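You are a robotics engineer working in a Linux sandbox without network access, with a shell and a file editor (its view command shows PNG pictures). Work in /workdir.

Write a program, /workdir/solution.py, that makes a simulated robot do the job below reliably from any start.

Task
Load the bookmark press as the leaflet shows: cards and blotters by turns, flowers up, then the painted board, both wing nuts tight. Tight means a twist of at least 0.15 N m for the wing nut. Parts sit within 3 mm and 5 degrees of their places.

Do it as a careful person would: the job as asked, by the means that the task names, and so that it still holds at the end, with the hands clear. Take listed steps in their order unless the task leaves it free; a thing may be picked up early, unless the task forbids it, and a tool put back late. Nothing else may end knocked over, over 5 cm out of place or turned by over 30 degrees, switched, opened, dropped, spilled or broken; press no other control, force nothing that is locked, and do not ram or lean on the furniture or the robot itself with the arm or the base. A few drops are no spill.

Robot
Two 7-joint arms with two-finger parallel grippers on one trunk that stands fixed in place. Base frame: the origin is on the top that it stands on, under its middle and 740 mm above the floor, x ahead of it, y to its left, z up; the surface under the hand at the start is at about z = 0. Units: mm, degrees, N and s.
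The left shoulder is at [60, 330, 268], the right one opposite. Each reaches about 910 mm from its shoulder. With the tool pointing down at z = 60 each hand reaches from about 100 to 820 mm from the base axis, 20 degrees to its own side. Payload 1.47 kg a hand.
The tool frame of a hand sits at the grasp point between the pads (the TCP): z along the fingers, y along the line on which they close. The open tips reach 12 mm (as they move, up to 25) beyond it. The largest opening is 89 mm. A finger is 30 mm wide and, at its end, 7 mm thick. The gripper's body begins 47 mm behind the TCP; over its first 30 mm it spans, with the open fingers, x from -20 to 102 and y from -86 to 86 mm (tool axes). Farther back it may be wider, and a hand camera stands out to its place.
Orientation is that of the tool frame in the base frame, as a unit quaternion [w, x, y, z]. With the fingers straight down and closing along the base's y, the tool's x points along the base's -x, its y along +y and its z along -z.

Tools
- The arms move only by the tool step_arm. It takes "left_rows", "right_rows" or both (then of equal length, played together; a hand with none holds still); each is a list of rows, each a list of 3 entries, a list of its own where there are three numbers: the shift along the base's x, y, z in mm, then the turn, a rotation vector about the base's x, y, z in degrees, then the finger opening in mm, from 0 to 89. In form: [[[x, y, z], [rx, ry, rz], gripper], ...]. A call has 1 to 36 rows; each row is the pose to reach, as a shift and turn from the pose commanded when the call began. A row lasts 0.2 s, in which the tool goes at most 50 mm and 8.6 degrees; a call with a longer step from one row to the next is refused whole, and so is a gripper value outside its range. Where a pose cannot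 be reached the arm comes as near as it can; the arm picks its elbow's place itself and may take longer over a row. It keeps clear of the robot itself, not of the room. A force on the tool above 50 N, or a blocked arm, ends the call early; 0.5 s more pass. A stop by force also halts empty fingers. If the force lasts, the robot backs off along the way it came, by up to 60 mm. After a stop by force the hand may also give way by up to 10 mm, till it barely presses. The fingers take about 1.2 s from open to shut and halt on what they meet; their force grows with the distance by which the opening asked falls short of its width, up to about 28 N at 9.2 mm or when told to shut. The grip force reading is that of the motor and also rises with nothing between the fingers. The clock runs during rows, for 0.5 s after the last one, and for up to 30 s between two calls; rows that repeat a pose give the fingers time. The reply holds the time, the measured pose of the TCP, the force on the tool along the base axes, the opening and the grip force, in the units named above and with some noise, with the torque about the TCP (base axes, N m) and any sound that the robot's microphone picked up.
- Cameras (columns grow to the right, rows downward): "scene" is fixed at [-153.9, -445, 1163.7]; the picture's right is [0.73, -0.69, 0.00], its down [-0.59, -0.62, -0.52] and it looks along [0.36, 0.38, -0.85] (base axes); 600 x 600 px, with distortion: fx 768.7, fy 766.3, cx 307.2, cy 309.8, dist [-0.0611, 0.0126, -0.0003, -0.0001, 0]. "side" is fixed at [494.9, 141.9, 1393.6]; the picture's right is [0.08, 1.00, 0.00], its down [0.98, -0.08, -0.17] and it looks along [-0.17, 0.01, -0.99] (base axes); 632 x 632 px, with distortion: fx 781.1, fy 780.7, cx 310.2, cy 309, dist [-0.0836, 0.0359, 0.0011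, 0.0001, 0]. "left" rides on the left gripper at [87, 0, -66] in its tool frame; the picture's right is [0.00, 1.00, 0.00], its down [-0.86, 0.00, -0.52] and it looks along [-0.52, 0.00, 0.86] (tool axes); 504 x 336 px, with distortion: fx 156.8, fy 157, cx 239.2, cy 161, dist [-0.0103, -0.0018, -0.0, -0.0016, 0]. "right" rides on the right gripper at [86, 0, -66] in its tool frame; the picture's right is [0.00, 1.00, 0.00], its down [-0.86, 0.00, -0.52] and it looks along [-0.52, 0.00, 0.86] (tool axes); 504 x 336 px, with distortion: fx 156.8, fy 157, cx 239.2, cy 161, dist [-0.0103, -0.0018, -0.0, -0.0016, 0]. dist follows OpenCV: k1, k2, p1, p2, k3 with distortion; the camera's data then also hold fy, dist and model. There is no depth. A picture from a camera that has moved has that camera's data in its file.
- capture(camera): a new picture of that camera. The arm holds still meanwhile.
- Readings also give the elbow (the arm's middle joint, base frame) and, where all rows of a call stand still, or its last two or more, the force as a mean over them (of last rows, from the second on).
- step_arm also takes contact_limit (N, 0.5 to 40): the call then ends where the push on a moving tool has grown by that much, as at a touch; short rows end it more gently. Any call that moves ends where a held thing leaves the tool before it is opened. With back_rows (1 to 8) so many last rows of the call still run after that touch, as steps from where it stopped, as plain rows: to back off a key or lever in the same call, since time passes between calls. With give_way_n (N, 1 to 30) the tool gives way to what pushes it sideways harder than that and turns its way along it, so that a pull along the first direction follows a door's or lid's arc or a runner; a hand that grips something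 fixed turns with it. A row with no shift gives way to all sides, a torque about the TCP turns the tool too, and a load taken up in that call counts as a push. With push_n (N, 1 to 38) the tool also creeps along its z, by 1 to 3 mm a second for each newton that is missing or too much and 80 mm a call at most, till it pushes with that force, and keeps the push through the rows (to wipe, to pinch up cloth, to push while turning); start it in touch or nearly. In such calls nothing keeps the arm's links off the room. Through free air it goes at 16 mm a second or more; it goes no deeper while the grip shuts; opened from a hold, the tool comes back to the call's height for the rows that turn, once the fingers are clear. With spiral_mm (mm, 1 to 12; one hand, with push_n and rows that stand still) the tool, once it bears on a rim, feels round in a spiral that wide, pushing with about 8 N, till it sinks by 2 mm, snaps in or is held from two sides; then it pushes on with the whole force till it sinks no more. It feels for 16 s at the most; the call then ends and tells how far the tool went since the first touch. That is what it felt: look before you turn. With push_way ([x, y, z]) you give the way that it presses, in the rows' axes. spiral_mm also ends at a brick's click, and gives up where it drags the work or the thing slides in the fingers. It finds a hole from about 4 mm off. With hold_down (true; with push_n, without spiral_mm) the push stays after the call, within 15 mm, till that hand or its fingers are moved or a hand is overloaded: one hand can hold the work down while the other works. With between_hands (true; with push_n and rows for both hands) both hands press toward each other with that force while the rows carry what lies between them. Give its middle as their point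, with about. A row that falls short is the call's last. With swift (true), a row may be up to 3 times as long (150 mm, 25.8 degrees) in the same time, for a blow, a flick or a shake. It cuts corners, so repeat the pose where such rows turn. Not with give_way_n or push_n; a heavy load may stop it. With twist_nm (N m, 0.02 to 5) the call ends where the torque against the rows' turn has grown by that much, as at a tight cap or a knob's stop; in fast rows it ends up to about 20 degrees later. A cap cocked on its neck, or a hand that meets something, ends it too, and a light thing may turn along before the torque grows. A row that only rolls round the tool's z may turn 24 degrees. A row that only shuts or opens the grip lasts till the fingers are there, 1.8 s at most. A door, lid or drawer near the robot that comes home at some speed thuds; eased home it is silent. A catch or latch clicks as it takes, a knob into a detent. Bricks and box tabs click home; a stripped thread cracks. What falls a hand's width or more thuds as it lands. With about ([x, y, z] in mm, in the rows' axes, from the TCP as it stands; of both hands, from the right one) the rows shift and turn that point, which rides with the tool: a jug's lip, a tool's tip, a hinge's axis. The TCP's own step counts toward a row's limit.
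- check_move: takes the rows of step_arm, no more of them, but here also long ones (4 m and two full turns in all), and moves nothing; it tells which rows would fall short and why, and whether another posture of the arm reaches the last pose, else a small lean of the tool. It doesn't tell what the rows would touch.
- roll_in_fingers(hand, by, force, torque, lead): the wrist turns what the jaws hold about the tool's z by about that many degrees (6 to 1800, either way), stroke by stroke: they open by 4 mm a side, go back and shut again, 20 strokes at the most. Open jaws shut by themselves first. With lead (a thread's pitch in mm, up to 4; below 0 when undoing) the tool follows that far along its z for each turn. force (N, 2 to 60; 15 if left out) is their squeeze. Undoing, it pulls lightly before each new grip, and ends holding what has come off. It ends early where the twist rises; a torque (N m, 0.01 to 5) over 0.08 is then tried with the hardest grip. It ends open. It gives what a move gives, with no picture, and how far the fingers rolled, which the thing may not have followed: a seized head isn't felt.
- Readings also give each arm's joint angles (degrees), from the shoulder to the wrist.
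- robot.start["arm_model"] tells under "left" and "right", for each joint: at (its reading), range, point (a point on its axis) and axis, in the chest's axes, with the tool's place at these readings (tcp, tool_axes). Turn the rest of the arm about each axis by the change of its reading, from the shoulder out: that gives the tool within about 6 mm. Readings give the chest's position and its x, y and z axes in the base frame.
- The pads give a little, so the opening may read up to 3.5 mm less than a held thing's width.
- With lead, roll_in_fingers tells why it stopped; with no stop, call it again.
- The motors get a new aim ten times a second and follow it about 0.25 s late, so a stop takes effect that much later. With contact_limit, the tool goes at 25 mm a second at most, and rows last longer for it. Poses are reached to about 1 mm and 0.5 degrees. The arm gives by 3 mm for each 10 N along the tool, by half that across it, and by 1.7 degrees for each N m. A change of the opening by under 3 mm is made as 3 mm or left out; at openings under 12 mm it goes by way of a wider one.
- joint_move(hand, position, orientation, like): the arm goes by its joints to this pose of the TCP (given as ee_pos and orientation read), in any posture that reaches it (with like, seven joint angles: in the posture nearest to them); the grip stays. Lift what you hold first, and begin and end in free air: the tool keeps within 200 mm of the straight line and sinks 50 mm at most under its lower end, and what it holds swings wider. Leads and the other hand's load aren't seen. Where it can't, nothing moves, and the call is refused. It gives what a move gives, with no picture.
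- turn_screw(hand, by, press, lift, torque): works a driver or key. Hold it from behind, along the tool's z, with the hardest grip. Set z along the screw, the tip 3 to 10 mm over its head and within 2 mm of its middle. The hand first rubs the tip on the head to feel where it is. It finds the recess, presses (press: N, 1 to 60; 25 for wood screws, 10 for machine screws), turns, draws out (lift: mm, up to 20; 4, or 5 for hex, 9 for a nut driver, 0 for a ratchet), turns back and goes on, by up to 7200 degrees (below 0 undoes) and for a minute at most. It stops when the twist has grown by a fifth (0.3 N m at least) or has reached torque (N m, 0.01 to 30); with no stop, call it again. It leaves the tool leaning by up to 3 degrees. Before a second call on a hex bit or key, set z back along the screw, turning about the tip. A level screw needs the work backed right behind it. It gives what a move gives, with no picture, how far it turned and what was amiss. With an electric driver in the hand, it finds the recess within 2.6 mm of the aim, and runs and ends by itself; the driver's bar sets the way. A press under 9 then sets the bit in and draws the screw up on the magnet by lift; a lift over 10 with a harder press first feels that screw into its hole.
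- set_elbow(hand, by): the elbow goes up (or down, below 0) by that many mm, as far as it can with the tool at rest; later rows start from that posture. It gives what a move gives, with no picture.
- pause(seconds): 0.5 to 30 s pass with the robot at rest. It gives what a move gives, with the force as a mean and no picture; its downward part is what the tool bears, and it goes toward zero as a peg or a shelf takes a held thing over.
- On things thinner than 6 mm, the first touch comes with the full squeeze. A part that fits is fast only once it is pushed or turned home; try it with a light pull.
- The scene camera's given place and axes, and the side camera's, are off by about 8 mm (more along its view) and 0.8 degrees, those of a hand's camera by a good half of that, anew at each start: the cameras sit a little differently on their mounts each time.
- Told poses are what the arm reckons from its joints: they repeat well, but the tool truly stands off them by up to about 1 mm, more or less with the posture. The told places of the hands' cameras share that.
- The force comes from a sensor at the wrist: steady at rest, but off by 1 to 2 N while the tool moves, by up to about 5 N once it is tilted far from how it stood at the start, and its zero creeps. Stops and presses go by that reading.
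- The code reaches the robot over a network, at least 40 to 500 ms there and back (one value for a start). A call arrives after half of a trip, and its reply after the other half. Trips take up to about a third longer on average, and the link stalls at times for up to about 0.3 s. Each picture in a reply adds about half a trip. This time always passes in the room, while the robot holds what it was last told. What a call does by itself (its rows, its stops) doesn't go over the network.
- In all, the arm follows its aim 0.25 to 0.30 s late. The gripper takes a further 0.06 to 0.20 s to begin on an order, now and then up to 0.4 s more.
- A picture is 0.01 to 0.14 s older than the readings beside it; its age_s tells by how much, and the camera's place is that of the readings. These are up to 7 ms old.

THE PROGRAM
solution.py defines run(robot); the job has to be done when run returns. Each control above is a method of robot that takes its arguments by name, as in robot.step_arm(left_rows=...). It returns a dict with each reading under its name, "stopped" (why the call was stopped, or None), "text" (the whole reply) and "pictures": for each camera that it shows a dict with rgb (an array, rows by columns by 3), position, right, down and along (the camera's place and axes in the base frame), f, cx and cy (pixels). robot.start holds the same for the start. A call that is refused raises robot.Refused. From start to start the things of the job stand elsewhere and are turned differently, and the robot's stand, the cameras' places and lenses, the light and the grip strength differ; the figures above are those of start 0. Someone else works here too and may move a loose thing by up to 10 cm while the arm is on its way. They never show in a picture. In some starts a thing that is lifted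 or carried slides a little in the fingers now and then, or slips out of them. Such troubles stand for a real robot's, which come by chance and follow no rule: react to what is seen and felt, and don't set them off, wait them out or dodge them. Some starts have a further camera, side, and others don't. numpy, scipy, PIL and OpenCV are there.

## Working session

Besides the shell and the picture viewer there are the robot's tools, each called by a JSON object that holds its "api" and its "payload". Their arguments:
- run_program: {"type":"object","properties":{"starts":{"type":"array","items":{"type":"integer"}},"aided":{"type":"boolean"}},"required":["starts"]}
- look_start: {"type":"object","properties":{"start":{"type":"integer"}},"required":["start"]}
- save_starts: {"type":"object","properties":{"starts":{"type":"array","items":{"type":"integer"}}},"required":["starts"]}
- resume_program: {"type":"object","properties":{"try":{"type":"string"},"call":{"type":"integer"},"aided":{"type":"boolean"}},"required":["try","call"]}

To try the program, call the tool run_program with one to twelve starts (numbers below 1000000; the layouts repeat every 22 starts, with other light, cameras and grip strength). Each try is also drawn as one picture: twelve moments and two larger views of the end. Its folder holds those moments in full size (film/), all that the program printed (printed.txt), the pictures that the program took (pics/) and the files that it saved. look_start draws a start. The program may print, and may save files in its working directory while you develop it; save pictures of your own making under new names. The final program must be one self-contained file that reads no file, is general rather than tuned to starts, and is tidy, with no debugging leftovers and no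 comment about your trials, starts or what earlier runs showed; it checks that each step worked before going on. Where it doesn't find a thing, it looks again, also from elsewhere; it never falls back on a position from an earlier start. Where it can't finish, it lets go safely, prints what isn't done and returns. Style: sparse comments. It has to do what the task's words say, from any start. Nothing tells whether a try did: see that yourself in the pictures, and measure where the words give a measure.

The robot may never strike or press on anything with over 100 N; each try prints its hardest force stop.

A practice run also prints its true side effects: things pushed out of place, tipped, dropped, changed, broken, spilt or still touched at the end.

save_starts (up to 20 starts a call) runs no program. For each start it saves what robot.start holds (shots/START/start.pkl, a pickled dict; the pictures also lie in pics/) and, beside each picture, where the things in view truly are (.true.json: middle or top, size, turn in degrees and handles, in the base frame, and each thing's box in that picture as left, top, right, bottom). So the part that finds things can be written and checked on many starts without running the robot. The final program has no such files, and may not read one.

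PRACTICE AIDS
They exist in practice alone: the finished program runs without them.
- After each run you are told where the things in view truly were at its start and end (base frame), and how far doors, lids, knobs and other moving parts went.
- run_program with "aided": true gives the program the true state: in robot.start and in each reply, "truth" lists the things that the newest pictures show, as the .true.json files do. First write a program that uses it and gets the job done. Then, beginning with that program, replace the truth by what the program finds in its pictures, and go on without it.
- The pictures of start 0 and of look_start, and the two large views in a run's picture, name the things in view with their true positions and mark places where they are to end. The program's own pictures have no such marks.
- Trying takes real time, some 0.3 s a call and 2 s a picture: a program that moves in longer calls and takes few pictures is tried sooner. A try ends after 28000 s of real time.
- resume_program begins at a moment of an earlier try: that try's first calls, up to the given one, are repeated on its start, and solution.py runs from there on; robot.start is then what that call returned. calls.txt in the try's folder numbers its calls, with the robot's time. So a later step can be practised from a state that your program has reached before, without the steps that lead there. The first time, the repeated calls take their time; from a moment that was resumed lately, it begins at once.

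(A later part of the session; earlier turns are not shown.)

```bash
cd /workdir && cat dev/src/c_sheet.py
```

```text
# ---------------------------------------------------------------- seeing sheets

TAN = [WOOD, YELLOW]
GROUND = {"base": TAN, "card": TAN, "daisy": [PINK], "fern": TAN, "board": TAN}
MOTIF = {"base": TAN, "card": [WOOD], "daisy": [PINK, GREY], "fern": [YELLOW, LEAF, TRAY], "board": [PETAL]}
MOTIF_SHARE = {"base": 1.0, "card": 1.0, "daisy": 0.8, "fern": 0.6, "board": 0.3}
PLAIN_PARTS = np.vstack([grid(np.arange(-92, 93, 8), [-22, 22], [0]), grid([-93, 93], [-14, -8, 8, 14], [0])])
WHOLE_SHEET = grid([-106, -HOLE_X, 0, HOLE_X, 106], [-30, 0, 30], [0])
MIDDLE_PART = grid(np.arange(-48, 49, 4), [-8, -4, 0, 4, 8], [0])
# how far a fitted pose may stray from its guess
LOOSE = np.array([20.0, 20, 15, 10, 8, 8])
FLAT = np.array([20.0, 20, 0.5, 10, 0.1, 0.1])
KNOWN = np.array([3.0, 3, 2, 2, 0.3, 0.2])
PINCHED = np.array([15.0, 2, 5, 1, 8, 0.2])
TIPPED = np.array([0.05, 2, 5, 1, 8, 0.2])
FAIR_FIT = 0.35


def window_mean(image, window):
    return cv2.filter2D(image, -1, window.astype(np.float32) / window.sum(), borderType=cv2.BORDER_CONSTANT)


def spot_sheets(shots, kind, top, low, high, count):
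    """Rough poses of the patches that look most like a sheet of this kind."""
    points = cells(low, high, 4, top)
    seen = mosaic(shots, points)
    ground, motif = seen[..., GROUND[kind]].sum(-1), seen[..., MOTIF[kind]].sum(-1)
    around = 1 - ground - seen[..., GREY] - (kind == "base") * seen[..., TRAY] / 2
    patch = cells((-116, -116), (117, 117), 4)
    yaws = np.arange(0, 180, 4.0)
    scores = []
    for yaw in yaws:
        out = sheet_distance(offset(yaw=yaw), patch)
        middle = (out < -18) & (length(patch) < 50)
        scores.append(window_mean(ground, (out < 0) & (out > -14)) * window_mean(around, (out > 3) & (out < 13))
                      * np.minimum(1, window_mean(motif, middle) / MOTIF_SHARE[kind]))
    best, turned = np.max(scores, 0), yaws[np.argmax(scores, 0)]
    found = []
    while len(found) < count and best.max() > 0.3:
        k = np.unravel_index(best.argmax(), best.shape)
        found.append(offset(*points[k], turned[k]))
        best[sheet_distance(found[-1], points) < 22] = 0
    return found


def sheet_outline(eye, depth):
    """Points, tangents and outward normals of a sheet's silhouette, seen from the eye."""
    sides, ends = grid(np.arange(-96, 97, 4), [-1, 1], [0]), grid([-1, 1], np.arange(-24, 25, 2), [0])
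    points = np.vstack([sides * [1, HALF_WIDTH, 0], ends * [HALF_LENGTH, 1, 0]])
    normals = np.vstack([sides * [0, 1, 0], ends * [1, 0, 0]])
    points[((eye - points) * normals).sum(1) > 0, 2] = -depth
    return points, np.cross(UP, normals), normals


def find_edges(shot, ground, pose, outline, reach):
    """Where the ground colour ends along each normal: points, pixels, their normals, and the normals sought."""
    points, tangents, normals = outline
    seen = shot.sees(to_world(pose, points))
    if not seen.any():
        return points[:0], points[:0, :2], points[:0, :2], normals[:0], normals[:0]
    pixels, ahead, beyond = (shot.project(to_world(pose, (points + 0.2 * way)[seen])) for way in (0, tangents, normals))
    across = unit(ahead - pixels)[:, ::-1] * [1, -1]
    across *= np.sign(((beyond - pixels) * across).sum(1, keepdims=True))
    steps = np.arange(-reach, reach + 0.1, 0.5)
    line = pixels[:, None] + steps[:, None] * across[:, None]
    drop = sample(ground, line - 1.5 * across[:, None]) - sample(ground, line + 1.5 * across[:, None])
    edges = pixels + steps[(drop * (1 - 0.3 * np.abs(steps) / reach)).argmax(1), None] * across
    fine = np.arange(-2.5, 2.6, 0.5)
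    for _ in range(3):
        colours = sample(shot.rgb, edges[:, None] + fine[:, None] * across[:, None])
        outer, contrast = colours[:, -1], colours[:, 0] - colours[:, -1]
        # leave out the outer colour's own direction, so that shadows beside the edge don't count
        contrast -= outer * ((contrast * outer).sum(1) / ((outer ** 2).sum(1) + 2000))[:, None]
        level = (colours - outer[:, None]) @ unit(contrast)[:, :, None]
        inside = np.clip(level / np.maximum(level[:, :1], 1), 0, 1)
        edges += (0.5 * inside.sum(1) - 2.75) * across
    good = (drop.max(1) > 0.4) & (level[:, 0, 0] > 9)
    return points[seen][good], edges[good], across[good], normals[seen][good], normals[seen]


def find_holes(shot, pose, reach):
    """Those of the holes that show as dark dots within so many mm of their places, and their pixels."""
    patch = cells((-34, -34), (35, 35), 1)
    radius = length(cells((-9, -9), (10, 10), 1))
    holes, pixels = [], []
    for hole in HOLES:
        points = to_world(pose, hole + patch)
        light = np.log(shot.read(shot.rgb, points)[..., 0] + 10)
        dip = cv2.erode(light, np.uint8(np.abs(radius - 8.5) < 1)) - window_mean(light, radius < HOLE_RADIUS)
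        dip *= shot.sees(points) & (length(patch * [1, 1.5, 0]) < reach)
        if dip.max() > 0.12:
            dot = length(patch - patch.reshape(-1, 3)[dip.argmax()]) < 6.5
            darkness = np.clip(np.percentile(light[dot], 75) - light[dot], 1e-6, dip.max())
            holes.append(hole)
            pixels.append(shot.project(np.average(points[dot], 0, darkness)))
    return np.reshape(holes, (-1, 3)), np.reshape(pixels, (-1, 2))


def fit_outline(shots, kind, guess, freedom, bolted=False, calibrate=False):
    """Fits a pose, and perhaps the camera's mount, to edges and open holes. Also gives the share of them
    that agree, lengthwise or crosswise, whichever is less."""
    depth = guess[2] if bolted and kind != "daisy" else THICKNESS[kind]
    grounds = [shot.share(GROUND[kind]) for shot in shots]
    spread = np.r_[freedom, 0.3, [5, 5, 5, 0.6, 0.6, 0.6] if calibrate else []]
    prior = np.r_[guess, np.zeros(len(spread) - 6)]
    state = np.r_[guess, 0, shots[0].mount if calibrate else []]
    with_holes = [] if bolted else shots

    def misses(x):
        return np.concatenate([((shot.project(to_world(x[:6], points), x[7:] if calibrate else None) - edges)
                                * across).sum(1) + x[6] for shot, (points, edges, across, *_) in zip(shots, found)])

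    def others(x, weight):
        return np.concatenate([(x - prior) / spread] + [weight * (shot.project(to_world(x[:6], points)) - pixels).ravel()
                                                        for shot, (points, pixels) in zip(shots, holes)])

    def solve(residuals):
        return optimize.least_squares(residuals, state, method="lm", xtol=1e-5, ftol=1e-3).x

    holes = [find_holes(shot, guess, 24) for shot in with_holes]
    state = solve(lambda x: others(x, 1))
    for reach in (14, 8, 4, 2.5)[2 * (freedom is KNOWN):]:
        holes = [find_holes(shot, state[:6], 1.5 * reach) for shot in with_holes]
        found = [find_edges(shot, ground, state[:6], sheet_outline(to_local(state[:6], shot.place)[0], depth), reach)
                 for shot, ground in zip(shots, grounds)]
        for scale in (reach, reach / 3, reach / 6):
            weights = 1 / np.hypot(1, misses(state) / scale)
            state = solve(lambda x: np.r_[weights * misses(x), others(x, reach / 2)])
        if calibrate:
            shots[0].mount[:] = state[7:]
    met, sought = (np.vstack([f[k] for f in found])[:, :2] ** 2 for k in (3, 4))
    agreeing = met[np.abs(misses(state)) < 1.1].sum(0) + [10 * sum(len(points) for points, _ in holes), 0]
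    return state[:6], (agreeing / np.maximum(sought.sum(0), 16)).min()


def colour_share(shots, labels, points):
    seen = mosaic(shots, points)
    return seen[:, labels].sum() / max(seen[:, :DARK].sum(), 0.3 * len(points))


def fit_sheet(shots, kind, guess, freedom, bolted=False):
    """The pose of a sheet near the guess, and how well it fits, from 0 to 1."""
    pose, agreeing = fit_outline(shots, kind, guess, freedom, bolted)
    plain = colour_share(shots, GROUND[kind], to_world(pose, PLAIN_PARTS))
    motif = colour_share(shots, MOTIF[kind], to_world(pose, MIDDLE_PART))
    dbg('fit', kind, len(shots), pose, round(agreeing, 2), round(plain, 2), round(motif, 2))
    return pose, agreeing * (plain > 0.65 and motif > 0.6 * MOTIF_SHARE[kind] and pose[2] > -2)


def bolts_show(shots, kind, pose):
    """Whether both bolts show against the sheet, as far as they are seen from the side."""
    shanks = grid([-HOLE_X, HOLE_X], [0], np.arange(4, BOLT_TOP - pose[2], 1.5))
    covered = []
    for shot in shots:
        eye = to_local(pose, shot.place)[0]
        behind = eye + (shanks - eye) * eye[2] / (eye[2] - shanks[:, 2:])
        telling = (length((behind - shanks)[:, :2]) > HOLE_RADIUS + 2.5) & (sheet_distance(offset(), behind) < -2)
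        points = to_world(pose, shanks)
        aside = 7 * unit(np.cross(UP, points - shot.place))
        shank, *beside = np.log(shot.read(shot.rgb, np.stack([points, points - aside, points + aside])) + 10)
        covered.extend((np.abs(beside - shank).max(-1).min(0) > 0.1)[telling & shot.sees(points)])
    dbg('bolts', len(covered), np.sum(covered))
    return np.sum(covered) >= 0.3 * len(covered) - 2


def fit_press(shots, layers, guess, calibrate):
    """The pose of the press's top if the press is near the guess and holds so many layers, else None."""
    kind, top = STACK[layers], sum(THICKNESS[kind] for kind in STACK[:layers + 1])

    def roughs():
        if not calibrate:
            yield offset(*guess[:2], top, guess[3]), KNOWN
        yield offset(*guess[:2], top, guess[3]), FLAT
        for pose in spot_sheets(shots, kind, top, guess[:2] - 220, guess[:2] + 220, 3):
            if length(pose[:2] - guess[:2]) < 115:
                yield pose, FLAT

    low, high = top - (2.5 if layers == 1 else 4.5), top + (1.5 if layers == 0 else 4.5)
    for rough, freedom in roughs():
        if freedom is FLAT:
            rough = fit_outline(shots, kind, rough, FLAT, True, calibrate)[0]
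        pose, fit = fit_sheet(shots, kind, rough, KNOWN, True)
        if fit > FAIR_FIT and low < pose[2] < high and bolts_show(shots, kind, pose):
            return offset(*pose[:2], top, guess[3] + wrap(pose[3] - guess[3], 180))
        if calibrate:
            shots[0].mount[:] = 0
    return None


def sheet_near(shots, kind, guess, press):
    """The pose of a loose sheet of this kind at or near the guess, or None."""
    def spotted(top):
        poses = spot_sheets(shots, kind, top, guess[:2] - 220, guess[:2] + 220, 3)
        return sorted(poses, key=lambda pose: length(pose[:2] - guess[:2]))

    def roughs():
        yield guess
        for top in (guess[2], 5, 30, 55):
            for pose in spotted(top)[:1]:
                for tilt in offset(pitch=[0, 15, -15, 0, 0], roll=[0, 0, 0, 35, -35])[:5 if top == 30 else 1]:
                    yield pose + tilt

    best, best_fit = None, FAIR_FIT
    for rough in roughs():
        pose, fit = fit_sheet(shots, kind, rough, LOOSE, kind == "base")
        if fit > best_fit and (kind == "base" or not is_top_of(press, pose)):
            best, best_fit = pose, fit + 0.05
        if best_fit > 0.8:
            break
    return best


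def is_top_of(press, pose):
    x, y, z, yaw, pitch, _ = relative(press, pose)
    return max(abs(x), abs(y), abs(wrap(yaw, 180))) < 5 and z < 4 and abs(pitch) < 3
```

```bash
cd /workdir && cat dev/src/g_job.py
```

```text
# ---------------------------------------------------------------- the job

SHEET_OPEN, SHEET_GRIP, SHEET_HOLD = 66.0, 51.0, 2 * HALF_WIDTH
TIP_DEPTH = {"base": 12.0, "card": 9.0, "daisy": 8.0, "fern": 8.0, "board": 9.0}
# grasps in a sheet's frame: both ways round, from its middle toward the camera's end, the last one leaning
GRASPS = compose(offset(yaw=[[0], [180]]), offset(np.r_[-4:-75:-10, -74], pitch=[0] * 8 + [-20])).reshape(-1, 6)
GRASP_COSTS = length(GRASPS[:, :2]) / 60 - GRASPS[:, 4] / 25
SURVEY = ((330, 480, 235), (340, 250, 235), (310, 20, 235), (190, 30, 170))
WING_GRIP_HEIGHT = 34.0
STEEPEST_PITCH, LOWEST_PITCH = 65.0, -29.0
TIGHT, TIGHT_ENOUGH = 0.28, 0.2


class Job:
    def __init__(self, robot):
        self.room = Room(robot.start)
        self.refused = robot.Refused
        self.arms = left, right = [Arm(robot, side, self.room) for side in ("left", "right")]
        left.other, right.other = right, left
        self.layers, self.layers_wanted = 0, 0
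        self.sheets, self.nuts, self.press_shots = {}, [], []
        self.surveys, self.stale, self.setbacks = 0, True, 0
        self.origin, self.stray = None, None
        self.started = set()
        self.random = np.random.default_rng(0)

    def steps(self):
        yield "finding the press and making room for the hands", self.ready_press
        yield "taking the painted board off the blotters", self.clear_blotters
        for number in range(1, len(STACK)):
            yield f"layer {number} ({STACK[number]})", partial(self.load_layer, number)
        for name, end in (("first", -1), ("second", 1)):
            yield f"the {name} wing nut", partial(self.fasten, end)

    def persist(self, step, tries=12):
        for self.setbacks in range(tries):
            try:
                self.let_go()
                if self.stale:
                    self.survey()
                return step()
            except (Trouble, self.refused) as trouble:
                dbg('TROUBLE', trouble)
                if self.setbacks == tries - 1:
                    raise
                print(f"Looking again: {trouble}.")
                self.stale = True

    def whim(self, *shape):
        """Random costs that grow with each setback, so that a failed choice isn't made again and again."""
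        return 0.5 * min(self.setbacks, 6) * self.random.random(shape)

    def let_go(self):
        """Puts down whatever a hand still holds."""
        for arm in self.arms:
            if arm.load:
                arm.stay(3)
            if arm.load and self.holds(arm):
                if arm.load == "nut":
                    arm.approach(self.nut_spots(arm, np.arange(0, 360, 45)) + offset(z=70))
                    arm.sink(20)
                else:
                    self.set_aside(arm, back=True)
            if arm.load or arm.asked_gap < NUT_OPEN:
                self.release(arm, max(NUT_OPEN, arm.gap + 18))

    @staticmethod
    def holds(arm):
        return arm.gap > arm.asked_gap + 1.5

    def release(self, arm, gap):
        if arm.load:
            self.stray = arm.load, offset(*arm.pose[:2], 25, arm.pose[3])
        arm.load = None
        arm.grip(min(gap, WIDE_OPEN))
        arm.rise(30, 15)

    # ------------------------------------------------------------ finding things

    def survey(self):
        """Looks over the whole table, each time from other places."""
        shots = []
        for arm in sorted(self.arms, key=lambda arm: -length(arm.pose[:3] - arm.rest[:3])):
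            arm.park()
            arm.grip(WIDE_OPEN)
            own = []
            for x, y, z in SURVEY:
                shifts = self.random.uniform(-1, 1, (12, 6)) * [25, 25, 15, 12, 5, 0]
                arm.approach(offset(x, arm.sign * y, z, arm.sign * -95, 22) + shifts, np.arange(12) / 20)
                own.append(arm.shoot())
            if not self.surveys:
                arm.gains[:] = colour_gains(own[1:])
            shots += own
        self.surveys += 1
        self.room.learn(shots)
        spotted = {kind: [pose for pose in spot_sheets(shots, kind, top, MAP_LOW, MAP_HIGH, 7) if self.room.on_table(pose)]
                   for kind, top in (("base", 14), ("card", 22), ("daisy", 20), ("fern", 20), ("board", 28))}
        uncovered = self.find_press(spotted[STACK[self.layers]])
        self.sheets = {kind: [pose for pose in spotted[kind] if sheet_distance(self.room.press, pose[None, :3]) > -15]
                       for kind in STACK[self.layers + 1:]}
        if self.stray and self.stray[0] in self.sheets:
            kind, place = self.stray
            self.sheets[kind].sort(key=lambda pose: length(pose[:2] - place[:2]))
            self.sheets[kind] = self.sheets[kind] + [place] if uncovered else [self.room.press + offset(z=8)]
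        self.nuts = self.nut_places(shots + self.press_shots)
        self.stale = not uncovered
        dbg('survey', uncovered, {k: [p[[0, 1, 3]].round().tolist() for p in v] for k, v in self.sheets.items()})

    def nut_places(self, shots):
        """Where loose nuts may lie, the likeliest first."""
        press = self.room.press
        points = cells(MAP_LOW, MAP_HIGH, 2, 7)
        points[..., 2] += press[2] * (sheet_distance(press, points) < 0)
        allowed = self.room.on_table(points) & (bolt_distance(press, points) > 10)
        for end in self.started:
            allowed &= length((points - to_world(press, [[end * HOLE_X, 0, 0]]))[..., :2]) > 24
        for pose in sum(self.sheets.values(), [press] * (self.layers < len(STACK) - 1)):
            allowed &= sheet_distance(pose, points) > 8
        return spot_nuts(shots, points, allowed, 8)

    def handiest(self, place):
        """The arm with more freedom above the place."""
        around = offset(*place[:2], 80, np.arange(0, 360, 30))
        return min(self.arms, key=lambda arm: np.minimum(arm.strain(around), 1.5).sum()
                   + length(place[:2] - arm.links.shoulder[:2]) / 100 + 2 * self.whim())

    def find_press(self, candidates):
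        """Tells whether the press shows as it should; if not, it counts as covered where it was last seen."""
        known = self.room.press
        if known is not None:
            candidates = [known] + [pose for pose in candidates if 40 < length(pose[:2] - known[:2]) < 130]
        for pose in candidates[:5]:
            self.room.press = pose if known is None else offset(*pose[:3], known[3] + wrap(pose[3] - known[3], 180))
            with suppress(Trouble):
                self.measure_press(self.handiest(pose))
                return True
        self.room.press = known
        if known is None or not self.stray:
            raise Trouble("the press is not to be seen")
        return False

    def measure_press(self, arm, count=2, yaw=None):
        """Measures the press as this arm sees it and counts its layers. The first time, also the camera's mount."""
        for _ in range(3):
            guess = self.room.press
            points = to_world(guess, WHOLE_SHEET)
            if arm.calibrated:
                shots = arm.views(points, count, (110, 130, 150), yaw=yaw, turning=1.5 * (yaw is None))
            else:
                shots = arm.views(points, 3, (190,), (0, 20), turning=1.5) + arm.views(points, 4, (75,), turning=1.5)
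            for layers in range(self.layers_wanted, self.layers - 1, -1):
                press = fit_press(shots, layers, guess, not arm.calibrated)
                if press is not None:
                    break
            else:
                break
            dbg('press', arm.side, layers, press, '' if arm.calibrated else arm.mount, truth(arm, 'base'))
            self.room.press, self.layers, self.press_shots = press, layers, shots
            if length(relative(guess, press)) < 20:
                arm.calibrated = True
                return press
        raise Trouble("the press is not as it should be")

    # ------------------------------------------------------------ sheets

    @staticmethod
    def sheet_grasps(kind, sheet):
        """The ways to take a sheet by its long edges."""
        sheet = sheet - offset(roll=sheet[..., 5] * (np.abs(sheet[..., 5]) < 6))
        reach = tip_reach(SHEET_HOLD)
        grasps = compose(sheet[..., None, :], GRASPS + offset(z=reach - TIP_DEPTH[kind]))
        tips = to_world(grasps, grid([-PAD_HALF, PAD_HALF], [-HALF_WIDTH, HALF_WIDTH], [-reach]))
        return grasps + offset(z=np.maximum(0, 0.5 - tips[..., 2].min(-1)))

    def grasp_strains(self, arm, kind, sheet):
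        return arm.strain(self.sheet_grasps(kind, sheet), SHEET_HAND)

    def plan_pick(self, kind, sheet, target=None):
        """The better arm to take a sheet, perhaps to a target, and its cost of each grasp; or None."""
        plans = []
        for arm in self.arms:
            costs = GRASP_COSTS + self.whim(len(GRASPS)) / 3
            if target is not None:
                costs += np.tile(self.grasp_strains(arm, kind, target).reshape(2, -1).min(0), 2)
            least = (costs + self.grasp_strains(arm, kind, sheet)).min()
            plans.append((least + length(sheet[:2] - arm.links.shoulder[:2]) / 1000 + self.whim(), arm, costs))
        least, arm, costs = min(plans, key=lambda plan: plan[0])
        return (arm, costs) if np.isfinite(least) else None

    def close_in(self, arm, costs, kind, sheet):
        """Measures a sheet from two sides and goes above it; returns its pose and the grasp if it is still there."""
        for attempt in range(4):
            yaw = sheet[3] + GRASPS[(costs + self.grasp_strains(arm, kind, sheet)).argmin(), 3]
            shots = arm.views(to_world(sheet, WHOLE_SHEET), 2, (110, 130, 150), yaw=yaw)
            before, sheet = sheet, sheet_near(shots, kind, sheet, self.room.press)
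            if sheet is None:
                raise Trouble(f"the {kind} is not where it was")
            dbg('sheet', sheet, truth(arm, kind, sheet))
            if sheet[2] < THICKNESS[kind] + 2:
                sheet[4:] = 0
            grasps = self.sheet_grasps(kind, sheet)
            prints = to_world(grasps, grid(np.arange(-18, 19, 3), [-41, -34, 34, 41], [-17]))
            blocked = mosaic(shots, prints)[..., [WOOD, YELLOW, PINK]].sum(-1).mean(-1) * (THICKNESS[kind] < 5)
            arm.asked_gap = SHEET_OPEN
            grasp = grasps[arm.approach(grasps, costs + np.minimum(10 * blocked, 1.5), above=45)]
            dbg('grasp', relative(sheet, grasp), blocked)
            again, fit = fit_sheet([arm.shoot()], kind, sheet, FLAT, kind == "base")
            if fit > FAIR_FIT and length(relative(sheet, again)) < 4 or attempt and length(sheet[:3] - before[:3]) < 4:
                return sheet, grasp
        raise Trouble(f"the {kind} does not lie still")

    def pick_sheet(self, kind, sheet, plan=None):
        """Lifts a sheet; returns the arm that holds it."""
        plan = plan or self.plan_pick(kind, sheet)
        if plan is None:
            raise Trouble(f"the {kind} is out of reach")
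        arm, costs = plan
        for _ in range(5):
            sheet, grasp = self.close_in(arm, costs, kind, sheet)
            escape = self.way_from_press(sheet)
            if abs(sheet[5]) > 35 and escape.any():
                sheet = self.drag_sheet(arm, sheet, escape)
                continue
            free_side = self.pinch_sheet(arm, sheet, grasp)
            arm.load, arm.held = kind, relative(arm.pose, sheet)
            if abs(arm.held[3]) > 90:
                arm.held = compose(arm.held, offset(yaw=180))
            arm.held *= [1, 0, 1, 0, 1, 0]
            if abs(arm.gap - SHEET_HOLD) < 2:
                arm.run(between([arm.aim, arm.aim + offset(z=25)], 10))
                if self.holds(arm):
                    self.origin = None if self.stale else sheet
                    return arm
                free_side *= 0
            self.release(arm, SHEET_OPEN)
            if free_side.any() and sheet_distance(self.room.press, sheet[None, :3]) > 0:
                sheet = self.drag_sheet(arm, sheet, escape if escape.any() else 12 * free_side)
        raise Trouble(f"the {kind} does not stay in the fingers")

    def way_from_press(self, sheet):
        """The shift that makes room for a finger between the press and a sheet that lies along its side."""
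        press = self.room.press
        x, y, _ = to_local(press, to_world(sheet, grid([-20, 20], [-HALF_WIDTH, HALF_WIDTH], [0]))).T
        side = np.sign(y.mean())
        beside = abs(y.mean()) > 12 and abs(x.mean()) < HALF_LENGTH + 20
        return beside * max(0, HALF_WIDTH + 20 - (side * y).min()) * heading(press[3] + 90 * side)

    @staticmethod
    def drag_sheet(arm, sheet, shift):
        """Slides a sheet along under the finger tips; returns about where it then lies."""
        arm.grip(14)
        arm.approach(offset(*sheet[:3] + 10 * unit(shift) + tip_reach(14) * UP, sheet[3] + np.arange(0, 360, 90)),
                     np.array([0, 1, 0, 1]), above=30)
        arm.sink(tip_reach(14), 3)
        arm.stay(3, push_n=5)
        arm.run(between([arm.aim, arm.aim + offset(*shift)], 3), push_n=5)
        arm.rise(40, 20)
        return offset(*sheet[:3] + shift, sheet[3])

    @staticmethod
    def pinch_sheet(arm, sheet, grasp):
        """Shuts the fingers on a sheet's edges, pressing them down meanwhile if they rest on something.
        Returns the direction away from the finger that bore more."""
        flat = sheet[2] < 7
        arm.move(compose(grasp, offset(z=22)), 20)
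        idle, touch = arm.moment, arm.moment
        if arm.feel(grasp + offset(z=2 * flat), 4, 4) or flat:
            arm.stay(6, push_n=5)
            touch, arm.asked_gap = arm.moment, SHEET_GRIP
            arm.stay(6, push_n=8)
        else:
            arm.grip(SHEET_GRIP)
        return np.sign((idle - touch) @ heading(grasp[3])) * heading(grasp[3] + 90)

    def sheet_in_hand(self, arm, freedom):
        """Measures the held sheet's pose in the hand's frame."""
        kind = arm.load
        if not self.holds(arm):
            raise Trouble(f"the {kind} slipped out")
        shot = arm.shoot()
        for shift in offset([0, 0, 0, 12, -12], pitch=[0, 12, -12, 0, 0]):
            guess = compose(arm.pose, arm.held * [1, 0, 1, 0, 1, 0] + shift)
            pose, fit = fit_outline([shot], kind, guess, freedom)
            if fit > FAIR_FIT:
                dbg('held', relative(arm.pose, pose), round(fit, 2))
                return relative(arm.pose, pose)
        raise Trouble(f"the {kind} is askew in the fingers")

    def taken(self):
        sheets = sum(self.sheets.values(), [self.room.press])
        return [(pose, True) for pose in sheets if pose is not None] + [(place, False) for place in self.nuts[:3]]

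    def sheet_spots(self, kind, near):
        """Free places on the table for a sheet, and their costs."""
        x, y, yaw = grid(np.arange(100, 600, 20), np.arange(-620, 601, 20), np.arange(0, 180, 15)).T
        spots = offset(x + near[0] % 20, y + near[1] % 20, THICKNESS[kind], yaw + near[3])
        room = self.room.free_radius(to_world(spots, grid(np.arange(-80, 81, 20), [0], [0])), self.taken()).min(1)
        costs = length(spots[:, :2] - near[:2]) / 300 + 3 * np.exp((45 - room) / 15)
        if self.room.press is not None:
            costs += 3 * np.exp(-sheet_distance(self.room.press, spots[:, :3]) / 100)
        order = np.argsort(costs)
        order = order[room[order] > 42][:900]
        if not len(order):
            raise Trouble(f"there is no free place for the {kind}")
        return spots[order], costs[order]

    def set_aside(self, arm, rate=lambda spots: 0, back=False):
        """Lays the held sheet on the table, or back where it lay; returns where."""
        kind, origin, self.origin = arm.load, self.origin, None
        back &= origin is not None
        spots, costs = (origin[None], 0) if back else self.sheet_spots(kind, compose(arm.pose, arm.held))
        costs = np.tile(costs + rate(spots), 2)
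        spots = np.vstack([spots, compose(spots, offset(yaw=180))])
        hands = compose(spots, inverse(arm.held))
        k = arm.approach(hands, costs + 3 * (GRASP_COSTS + self.grasp_strains(arm, kind, spots)).min(-1), above=25)
        if not self.holds(arm):
            raise Trouble(f"the {kind} slipped out")
        arm.sink(hands[k, 2] - 2, 3)
        self.release(arm, SHEET_OPEN)
        self.stray = None
        return spots[k]

    @staticmethod
    def bolt_strains(arm, press, end):
        """Hand poses on a bolt, each with the strain of a clockwise half turn from there."""
        x, y, _ = np.moveaxis(to_world(press, [[end * HOLE_X, 0, 0]]), -1, 0)
        hands = offset(x, y, BOLT_TOP + WING_GRIP_HEIGHT - 8, np.arange(0, 360, 30))
        strain = arm.strain(hands, NARROW_HAND)
        wrist = arm.links.natural(hands.reshape(-1, 6))[:, 6].reshape(strain.shape)
        midway = np.abs(np.roll(wrist, 3, -1))
        return hands, np.max([np.roll(strain, k, -1) for k in range(7)], 0) + np.where(midway < 75, midway / 1000, np.inf)

    def press_strain(self, presses):
        ways = presses[..., None, :] + offset(z=30, yaw=[0, 180])
        laying = sum(arm.strain(ways, SHEET_HAND).min(-1) for arm in self.arms)
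        return laying + sum(np.min([self.bolt_strains(arm, presses, end)[1].min(-1) for arm in self.arms], 0)
                            for end in (-1, 1))

    def ready_press(self):
        """Shifts the press, by as little as will do, if it stands too near the robot or the leaflet."""
        def rate(spots):
            far = (length(spots[:, :2] - press[:2]) > 46) | (np.abs(wrap(spots[:, 3] - press[3], 180)) > 20)
            return 3 * self.press_strain(spots) + 3 * far

        press = self.room.press
        dbg('press strain', self.press_strain(press))
        if self.press_strain(press) > 0.8:
            arm = self.pick_sheet("base", press)
            self.room.bare |= sheet_distance(press, self.room.points) < 8
            self.room.press = None
            arm.calibrated = arm.other.calibrated = False
            self.room.press = self.set_aside(arm, rate)
        for arm in self.arms:
            if not arm.calibrated:
                self.measure_press(arm)

    def loose(self, kind):
        if not self.sheets[kind]:
            raise Trouble(f"no {kind} is to be seen")
        if self.setbacks > 1 and not self.stale:
            self.sheets[kind].insert(0, self.sheets[kind].pop(self.setbacks % min(3, len(self.sheets[kind]))))
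        return self.sheets[kind][0]

    def clear_blotters(self):
        board = self.loose("board")
        blotters = self.sheets["daisy"][:1] + self.sheets["fern"][:1]
        apart = len(blotters) == 2 and min(sheet_distance(b, to_world(board, PLAIN_PARTS)).min() for b in blotters) > 30
        if self.stale or not apart and self.room.free_radius(to_world(board, grid([-80, 80], [-42, 42], [0])), []).min() == 0:
            arm = self.pick_sheet("board", board)
            self.sheets["board"] = [self.set_aside(arm)]
            shots = arm.views(to_world(board, PLAIN_PARTS), 1, (200,), (20,))
            for kind in ("daisy", "fern"):
                self.sheets[kind] = spot_sheets(shots, kind, 20, board[:2] - 330, board[:2] + 330, 1) or self.sheets[kind]

    def load_layer(self, number):
        self.layers_wanted, kind = number, STACK[number]
        if self.layers == number:
            return
        sheet = self.loose(kind)
        target = self.room.press + offset(z=15)
        plan = self.plan_pick(kind, sheet, target)
        if plan is None:
            giver = self.pick_sheet(kind, sheet)
            plan = giver.other, GRASP_COSTS
            sheet = self.set_aside(giver, lambda spots: 3 * self.grasp_strains(giver.other, kind, spots)[:, 0])
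        arm, costs = plan
        press = self.sight_press(arm)
        wrists = arm.links.natural(np.vstack([press, self.sheet_grasps(kind, sheet)]))[:, 6]
        self.pick_sheet(kind, sheet, (arm, costs + np.abs(wrists[1:] - wrists[0]) / 300))
        self.sheets[kind].pop(0)
        self.thread_sheet(arm, press)
        self.measure_press(arm, yaw=arm.pose[3])
        if self.layers < number:
            raise Trouble(f"the {kind} is not on the stack")
        self.stray = None

    def sight_press(self, arm):
        """Measures the press from as near as the camera sees a held sheet, so that the errors of both cancel."""
        flips, lookout = offset(yaw=[0, 180]), offset(-4, 0, 20)
        hands = compose(self.room.press + flips, lookout)
        costs = (arm.strain(hands, SHEET_HAND) + np.minimum(arm.strain(hands + offset(z=70)), 2)
                 + np.abs(arm.links.natural(hands)[:, 6]) / 300 + self.whim(2) / 3)
        flip = flips[costs.argmin()]
        if self.stale:
            return self.room.press + flip
        press = self.measure_press(arm, yaw=hands[costs.argmin(), 3]) + flip
        hand = compose(press, lookout)
        arm.approach(hand[None], above=80 - hand[2])
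        arm.sink(hand[2], 5)
        seen, fit = fit_outline([arm.shoot()], STACK[self.layers], press, KNOWN, True)
        dbg('sight', relative(press, seen), fit)
        return offset(*seen[:2], press[2], seen[3]) if fit > FAIR_FIT else press

    def thread_sheet(self, arm, press):
        """Brings both holes of the held sheet over the bolts and lets it down on the stack."""
        kind = arm.load
        thickness = THICKNESS[kind]
        over = offset(*press[:2], BOLT_TOP + thickness, press[3])
        arm.approach(compose(over, inverse(arm.held))[None], above=15)
        for attempt in range(9):
            arm.held = self.sheet_in_hand(arm, PINCHED)
            trial = over + self.random.normal(0, [0.5, 0.5, 0, 0.25, 0, 0]) * np.sqrt(attempt)
            hand = compose(trial, inverse(arm.held))
            arm.move(hand + offset(z=9), 10)
            tips = to_world(hand, grid([-PAD_HALF, PAD_HALF], [0], [-tip_reach(SHEET_HOLD)]))[:, 2].min()
            lowest = hand[2] - min(tips, BOLT_TOP) + press[2] + 1.5
            arm.sink(max(lowest, hand[2] - 7), 1.5)
            sheet = compose(arm.pose, self.sheet_in_hand(arm, TIPPED))
            dbg('threaded', attempt, relative(over, sheet), truth(arm, kind, sheet), truth(arm, 'base'))
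            if to_world(sheet, grid([-HOLE_X, HOLE_X], [0], [-thickness]))[:, 2].max() < BOLT_TOP - 4.5:
                arm.sink(lowest, 4, 5)
                return self.release(arm, SHEET_OPEN)
            arm.move(hand + offset(z=18), 5)
        raise Trouble(f"the {kind} does not go over the bolts")
```

```bash
cd /workdir && cat dev/src/d_nut.py dev/src/e_room.py
```

```text
# ---------------------------------------------------------------- seeing nuts

WING = np.array([[6.6, 2.2], [11.2, 2.2], [17.4, 8.2], [18.0, 15.6], [15.5, 18.6], [12.0, 18.2], [5.4, 8.6]])
WING_HALF, HUB_HEIGHT, HUB_RADII = 1.5, 8.4, (7.0, 5.5)
NUT_MIDDLE = np.array([[0.0, 0.0, 9.0]])
LYING = 113.0
# what comes near the table when the hand is tilted far: the fingers' sides and the gripper's body
HEEL = np.vstack([grid([PAD_HALF], [-24, 24], [-17, -10, -3, 4]), 53 * heading(np.arange(-30, 31, 10.0)) + 77 * UP])


def nut_edges():
    """Points along the nut's edges, each with its stretch of edge and the normals of both faces."""
    edges = []

    def add(a, b, one, other):
        count = int(np.ceil(length(b - a) / 3))
        edges.extend((a + (b - a) * (k + 0.5) / count, (b - a) / count, one, other) for k in range(count))

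    for side, face in grid([-1, 1], [-1, 1]):
        corners = np.insert(WING * [side, 1], 1, face * WING_HALF, axis=1)
        for a, b in zip(corners, corners[1:]):
            add(a, b, np.array([0, face, 0]), unit(np.cross([0, side, 0], b - a)))
    slope = UP * (HUB_RADII[0] - HUB_RADII[1]) / HUB_HEIGHT
    for angle in np.r_[30:151:20, 210:331:20]:
        ahead, behind = heading(angle + 10.0), heading(angle - 10.0)
        for radius, z, end in zip(HUB_RADII, (0, HUB_HEIGHT), (-UP, UP)):
            add(radius * behind + z * UP, radius * ahead + z * UP, end, heading(angle) + slope)
        add(HUB_RADII[0] * heading(angle), HUB_RADII[1] * heading(angle) + HUB_HEIGHT * UP, behind + slope, ahead + slope)
    return np.moveaxis(edges, 1, 0)


NUT_POINTS, NUT_STRETCHES, *NUT_FACES = nut_edges()


def metal_of(shot):
    return np.clip(1.3 - length(shot.hues - np.float32([0.0, 0.03])) / 0.11, 0, 1)


def spot_nuts(shots, points, allowed, count):
    """Places of the small patches that look most like bare metal."""
    total, weights = 0, 0.02
    for shot in shots:
        light = np.log(shot.rgb.mean(-1) + 15)
        busy = cv2.blur(np.abs(light - cv2.blur(light, (9, 9))), (7, 7))
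        tinted = cv2.dilate(shot.share([WOOD, YELLOW, PINK]), np.ones((3, 3)))
        weight = shot.sees(points) * (300 / length(points - shot.place)) ** 6
        total = total + weight * shot.read((0.3 + metal_of(shot)) * np.tanh(busy / 0.05) * (1 - tinted), points)
        weights = weights + weight
    metal = cv2.GaussianBlur(total / weights, (0, 0), 3)
    along_lines = np.max([np.roll(metal, way, (0, 1)) + np.roll(metal, -way, (0, 1))
                          for way in np.rint(14 * heading(np.arange(0, 180, 15))[:, :2]).astype(int)], 0) / 2
    score = (metal - along_lines) * allowed
    found = []
    while len(found) < count and score.max() > 0.05:
        found.append(points[np.unravel_index(score.argmax(), score.shape)])
        dbg('spot', found[-1], round(score.max(), 2))
        score[length(points - found[-1]) < 32] = 0
    return found


def middle_of(nut):
    return to_world(nut, NUT_MIDDLE)[..., 0, :]


def resting_nuts(states):
    """Nut poses from x and y of the middle, the height of what it lies on, and its angles."""
    poses = states * [0, 0, 0, 1, 1, 1]
    poses[:, :2] = states[:, :2] - middle_of(poses)[:, :2]
    poses[:, 2] = states[:, 2] - to_world(poses, NUT_POINTS)[..., 2].min(1)
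    return poses


def nut_scores(shots, images, poses, blur):
    """How well the pictures show the silhouettes of nuts in these poses."""
    total = 0
    axes = axes_of(poses)
    for shot, image in zip(shots, images):
        view = unit(to_local(poses, shot.place)[:, 0] - NUT_MIDDLE)
        who, edge = np.nonzero((view @ NUT_FACES[0].T) * (view @ NUT_FACES[1].T) < 0)
        out = np.cross(NUT_STRETCHES[edge], view[who])
        step = blur * unit(out) * np.sign((out * (NUT_FACES[0] + NUT_FACES[1])[edge]).sum(1, keepdims=True))
        pairs = np.stack([NUT_POINTS[edge] - step, NUT_POINTS[edge] + step], 1)
        values = shot.read(image, pairs @ axes[who].swapaxes(1, 2) + poses[who, None, :3])
        metal, light = (values[:, 0] - values[:, 1]).T
        evidence = metal + 0.7 * np.tanh(np.abs(light) / 0.2) - 0.25
        total = total + np.bincount(who, evidence * length(out), len(poses))
    return total / (100 * len(shots))


def fit_nut(shots, near, radius, floors):
    """The nut pose that explains the pictures best, and its score."""
    images = [np.dstack([metal_of(s), np.log(cv2.GaussianBlur(s.rgb.mean(-1), (0, 0), 0.6) + 15)]) for s in shots]
    random = np.random.default_rng(0)
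    shifts = np.arange(-radius, radius + 1, 3.0)
    results = []
    for floor in floors:
        for pitches, roll, give, handicap in (([0], LYING, 0, 0), ([0], 0, 0, 0), ([-15, 15], 92, 1, 0.05)):
            states = grid(near[0] + shifts, near[1] + shifts, [floor], np.arange(0, 360 if roll else 180, 15), pitches, [roll])
            for blur, keep in zip(np.geomspace(2.2, 0.7, 7), (30, 16, 10, 8, 6, 4, 1)):
                scores = nut_scores(shots, images, resting_nuts(states), blur)
                best = states[np.argsort(-scores)[:keep]]
                spread = blur ** 2 * np.array([0.25, 0.25, 0, 1.5, 2 * give, 2 * give])
                states = np.vstack([best, best[random.integers(keep, size=300)] + random.normal(0, spread, (300, 6))])
                states[:, 5] = np.minimum(states[:, 5], LYING - 0.8 * np.abs(states[:, 4]))
            results.append((resting_nuts(best)[0], scores.max() - handicap))
    return max(results, key=lambda result: result[1])


class Relief:
    """The heights of table, tray floor, rims, rails and press round a nut."""

    def __init__(self, shots, near, room):
        self.low, self.room = near[:2] - 70, room
        seen = {z: mosaic(shots, cells(self.low, near[:2] + 70, 1, z)) for z in (0, RIM_TOP, RAIL_TOP)}
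        table, tray = (cv2.GaussianBlur(seen[0][..., labels].sum(-1), (0, 0), 5) for labels in ([TABLE], [TRAY, LEAF]))
        in_tray = ndimage.maximum_filter(tray, 41) > 0.4
        heights = np.select([(seen[RAIL_TOP][..., WOOD] > 0.75) & (ndimage.maximum_filter(table, 25) < 0.3),
                             seen[RIM_TOP][..., WOOD] > 0.75, tray > table], [RAIL_TOP, RIM_TOP, TRAY_FLOOR])
        self.heights = ndimage.maximum_filter(heights * in_tray, 3)

    def at(self, points):
        cell = np.rint(points[..., :2] - self.low).astype(int)
        k = np.clip(cell, 0, len(self.heights) - 2)
        press = self.room.press
        return np.select([bolt_distance(press, points) < 6, sheet_distance(press, points) < 2, (k == cell).all(-1),
                          self.room.free_radius(points, []) == 0],
                         [BOLT_TOP, press[2], self.heights[k[..., 0], k[..., 1]], RAIL_TOP])


def nut_grasps(nut, height_at):
    """Hand poses that get the nut between the pads, the openings for them, and how doubtful each is."""
    yaw, pitch, roll, along = grid(np.arange(0, 360, 15), (-27, -20, -10, 0, 15, 30, 45, 55, 65), (-20, -10, 0, 10, 20),
                                   np.arange(-10, 11, 2)).T
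    points = to_world(nut, NUT_POINTS)
    hands = offset(*middle_of(nut), nut[3] + yaw, pitch, roll)
    hands[:, :3] += (along * np.where(pitch, 1, 2))[:, None] * heading(hands[:, 3])
    across = to_local(hands, points)[..., 1]
    gaps = np.ptp(across, axis=1) + 9
    reach = tip_reach(gaps - 9)
    hands = compose(hands, offset(-PAD_HALF * np.sign(pitch), (across.max(1) + across.min(1)) / 2, reach))
    x, side, out = grid(np.linspace(-PAD_HALF, PAD_HALF, 8), [-1, 1], [-4, 0, 4, 8]).T
    tips = to_world(hands, offset(x, side * (gaps[:, None] / 2 + out), -reach[:, None])[..., :3])
    lowest = np.concatenate([tips, to_world(hands, HEEL)], 1)
    hands[:, 2] += (height_at(lowest) - lowest[..., 2]).max(1) + 0.7
    across = to_local(hands, points)[..., 1]
    hands[:, :3] += (across.max(1) + across.min(1))[:, None] / 2 * heading(hands[:, 3] + 90)

    local = to_local(hands, points)
    depth = np.minimum(PAD_HALF - np.abs(local[..., 0]), local[..., 2] + reach[:, None])
    doubt, contacts = np.abs(roll) / 30, []
    for side in (-1, 1):
        levels = [np.where(depth > least, side * local[..., 1], -99) for least in (-1, 0.5, 1.5, 3)]
        first, sure = levels[0].max(1), levels[1].max(1)
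        doubt += sum(np.minimum(first - level.max(1), 3) for level in levels[1:]) / 3 + 9 * (levels[2].max(1) < -90)
        touching = (levels[1] > sure[:, None] - 0.8)[..., None]
        contacts.append((touching * local).sum(1) / touching.sum(1))
    span = contacts[1] - contacts[0]
    doubt += 3 * length(span[:, ::2]) / np.maximum(span[:, 1], 1) + np.maximum(0, 9 - span[:, 1]) / 2
    return hands, gaps, doubt


# ---------------------------------------------------------------- the room

LEAFLET_HALF_WIDTH, LEAFLET_DEPTH, LEAFLET_HEIGHT = 210.0, 190.0, 270.0
WALL_GAP = 250.0
PILLAR_RADII = POST_RADIUS, COLUMN_RADIUS, _ = (42.0, 77.0, 77.0)
MAP_LOW, MAP_HIGH = (-60, -780), (720, 780)


class Room:
    """The table, and what the arms have to keep clear of. Until it is seen, the worst is assumed."""

    def __init__(self, start):
        shoulders = [np.add(start["arm_model"][side]["point"][0], start["chest position"]) for side in ("left", "right")]
        self.pillars = np.vstack([np.zeros(3)] + shoulders) * [1, 1, 0]
        self.wall = min(-640.0, start["right_ee_pos"][1] - 140)
        self.sides = (-390.0, 390.0)
        self.leaflet_foot, self.leaflet_middle, self.leaflet_half = 460.0, 0.0, 1000.0
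        self.press = None
        self.points = cells(MAP_LOW, MAP_HIGH, 4)
        self.bare = np.zeros(self.points.shape[:2], bool)

    def learn(self, shots):
        seen = mosaic(shots, self.points)
        xs, ys = self.points[:, 0, 0], self.points[0, :, 1]
        top = seen[(xs > 0) & (xs < 400)][..., [TABLE, TRAY]].sum(-1).mean(0)
        parts = ndimage.label(ndimage.grey_closing(top, 9) > 0.15)[0]
        self.sides = tuple(ys[parts == parts[np.abs(ys).argmin()]][[0, -1]])
        self.wall = min(self.wall, max(self.sides[0], -640) - WALL_GAP)

        paper = ndimage.uniform_filter(seen[..., GREY], (10, int(LEAFLET_HALF_WIDTH / 2)))
        step = (np.roll(paper, -5, 0) - np.roll(paper, 5, 0)) * ((xs > 400) & (xs < 630))[:, None]
        step *= (ys > self.sides[0] + 120) & (ys < self.sides[1] - 120)
        if step.max() > 0.4:
            self.leaflet_foot, self.leaflet_middle, _ = self.points[np.unravel_index(step.argmax(), step.shape)]
            self.leaflet_half = LEAFLET_HALF_WIDTH + 10
        self.bare = (seen[..., TABLE] > 0.6) & self.on_table(self.points)
        dbg('room', self.sides, self.wall, self.leaflet_foot, self.leaflet_middle, step.max())

    def on_table(self, points):
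        x, y = points[..., 0], points[..., 1]
        beside_leaflet = np.abs(y - self.leaflet_middle) > self.leaflet_half
        return ((y > self.sides[0] + 10) & (y < self.sides[1] - 10) & (x > -20)
                & (x < self.leaflet_foot - 15 + beside_leaflet * (LEAFLET_DEPTH - 15))
                & (length(points[..., None, :2] - self.pillars[:, :2]).min(-1) > 72))

    def free_radius(self, points, taken):
        """How far the bare table reaches round each point."""
        free = self.bare.copy()
        for pose, is_sheet in taken:
            free &= sheet_distance(pose, self.points) > 0 if is_sheet else length(self.points[..., :2] - pose[:2]) > 24
        radius = 4 * ndimage.distance_transform_edt(free).astype(np.float32)
        return sample(radius, ((points[..., :2] - MAP_LOW) / 4)[..., ::-1])

    def clearance(self, points):
        x, y, z = np.moveaxis(points, -1, 0)
        leaflet = np.maximum.reduce([0.85 * (self.leaflet_foot - 10 - x) + 0.52 * z, z - LEAFLET_HEIGHT,
                                     np.abs(y - self.leaflet_middle) - self.leaflet_half])
        post, *columns = self.pillars
        return np.minimum.reduce([leaflet, self.leaflet_foot + LEAFLET_DEPTH - 20 - x, y - self.wall,
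                                  segment_distance(points, post, post + 120 * UP) - POST_RADIUS,
                                  segment_distance(points, post + [-30, 0, 140], post + [-200, 0, 750]) - 35]
                                 + [segment_distance(points, foot + 52 * UP, foot + 268 * UP) - COLUMN_RADIUS
                                    for foot in columns])

    def from_pillar(self, place):
        """The direction away from the nearest of the robot's pillars, and the distance from its side."""
        ways = (place[:3] - self.pillars) * [1, 1, 0]
        distances = length(ways) - PILLAR_RADII
        return unit(ways[distances.argmin()]), distances.min()

    def backed(self, hand, by):
        """The hand drawn back, half upward and half along its fingers; more flatly from under a pillar's bulge."""
        _, across, along = axes_of(hand).T
        way = UP + along + 1.4 * unit(along * [1, 1, 0]) * (along[2] < 0.97 and self.from_pillar(hand)[1] < 55)
        return hand + offset(*by * unit(way - (way @ across) * across))

    def lifted(self, hand, height):
        """The hand raised to this height, and meanwhile drawn away from a pillar that it is near."""
        away, distance = self.from_pillar(hand)
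        return hand + offset(*max(0, 95 - distance) * away + (height - hand[2]) * UP) * (hand[2] < height)

    def press_clearance(self, points):
        z = points[..., 2]
        return np.minimum(np.maximum(sheet_distance(self.press, points), z - self.press[2]),
                          np.maximum(bolt_distance(self.press, points) - 19, z - BOLT_TOP - 10))
```

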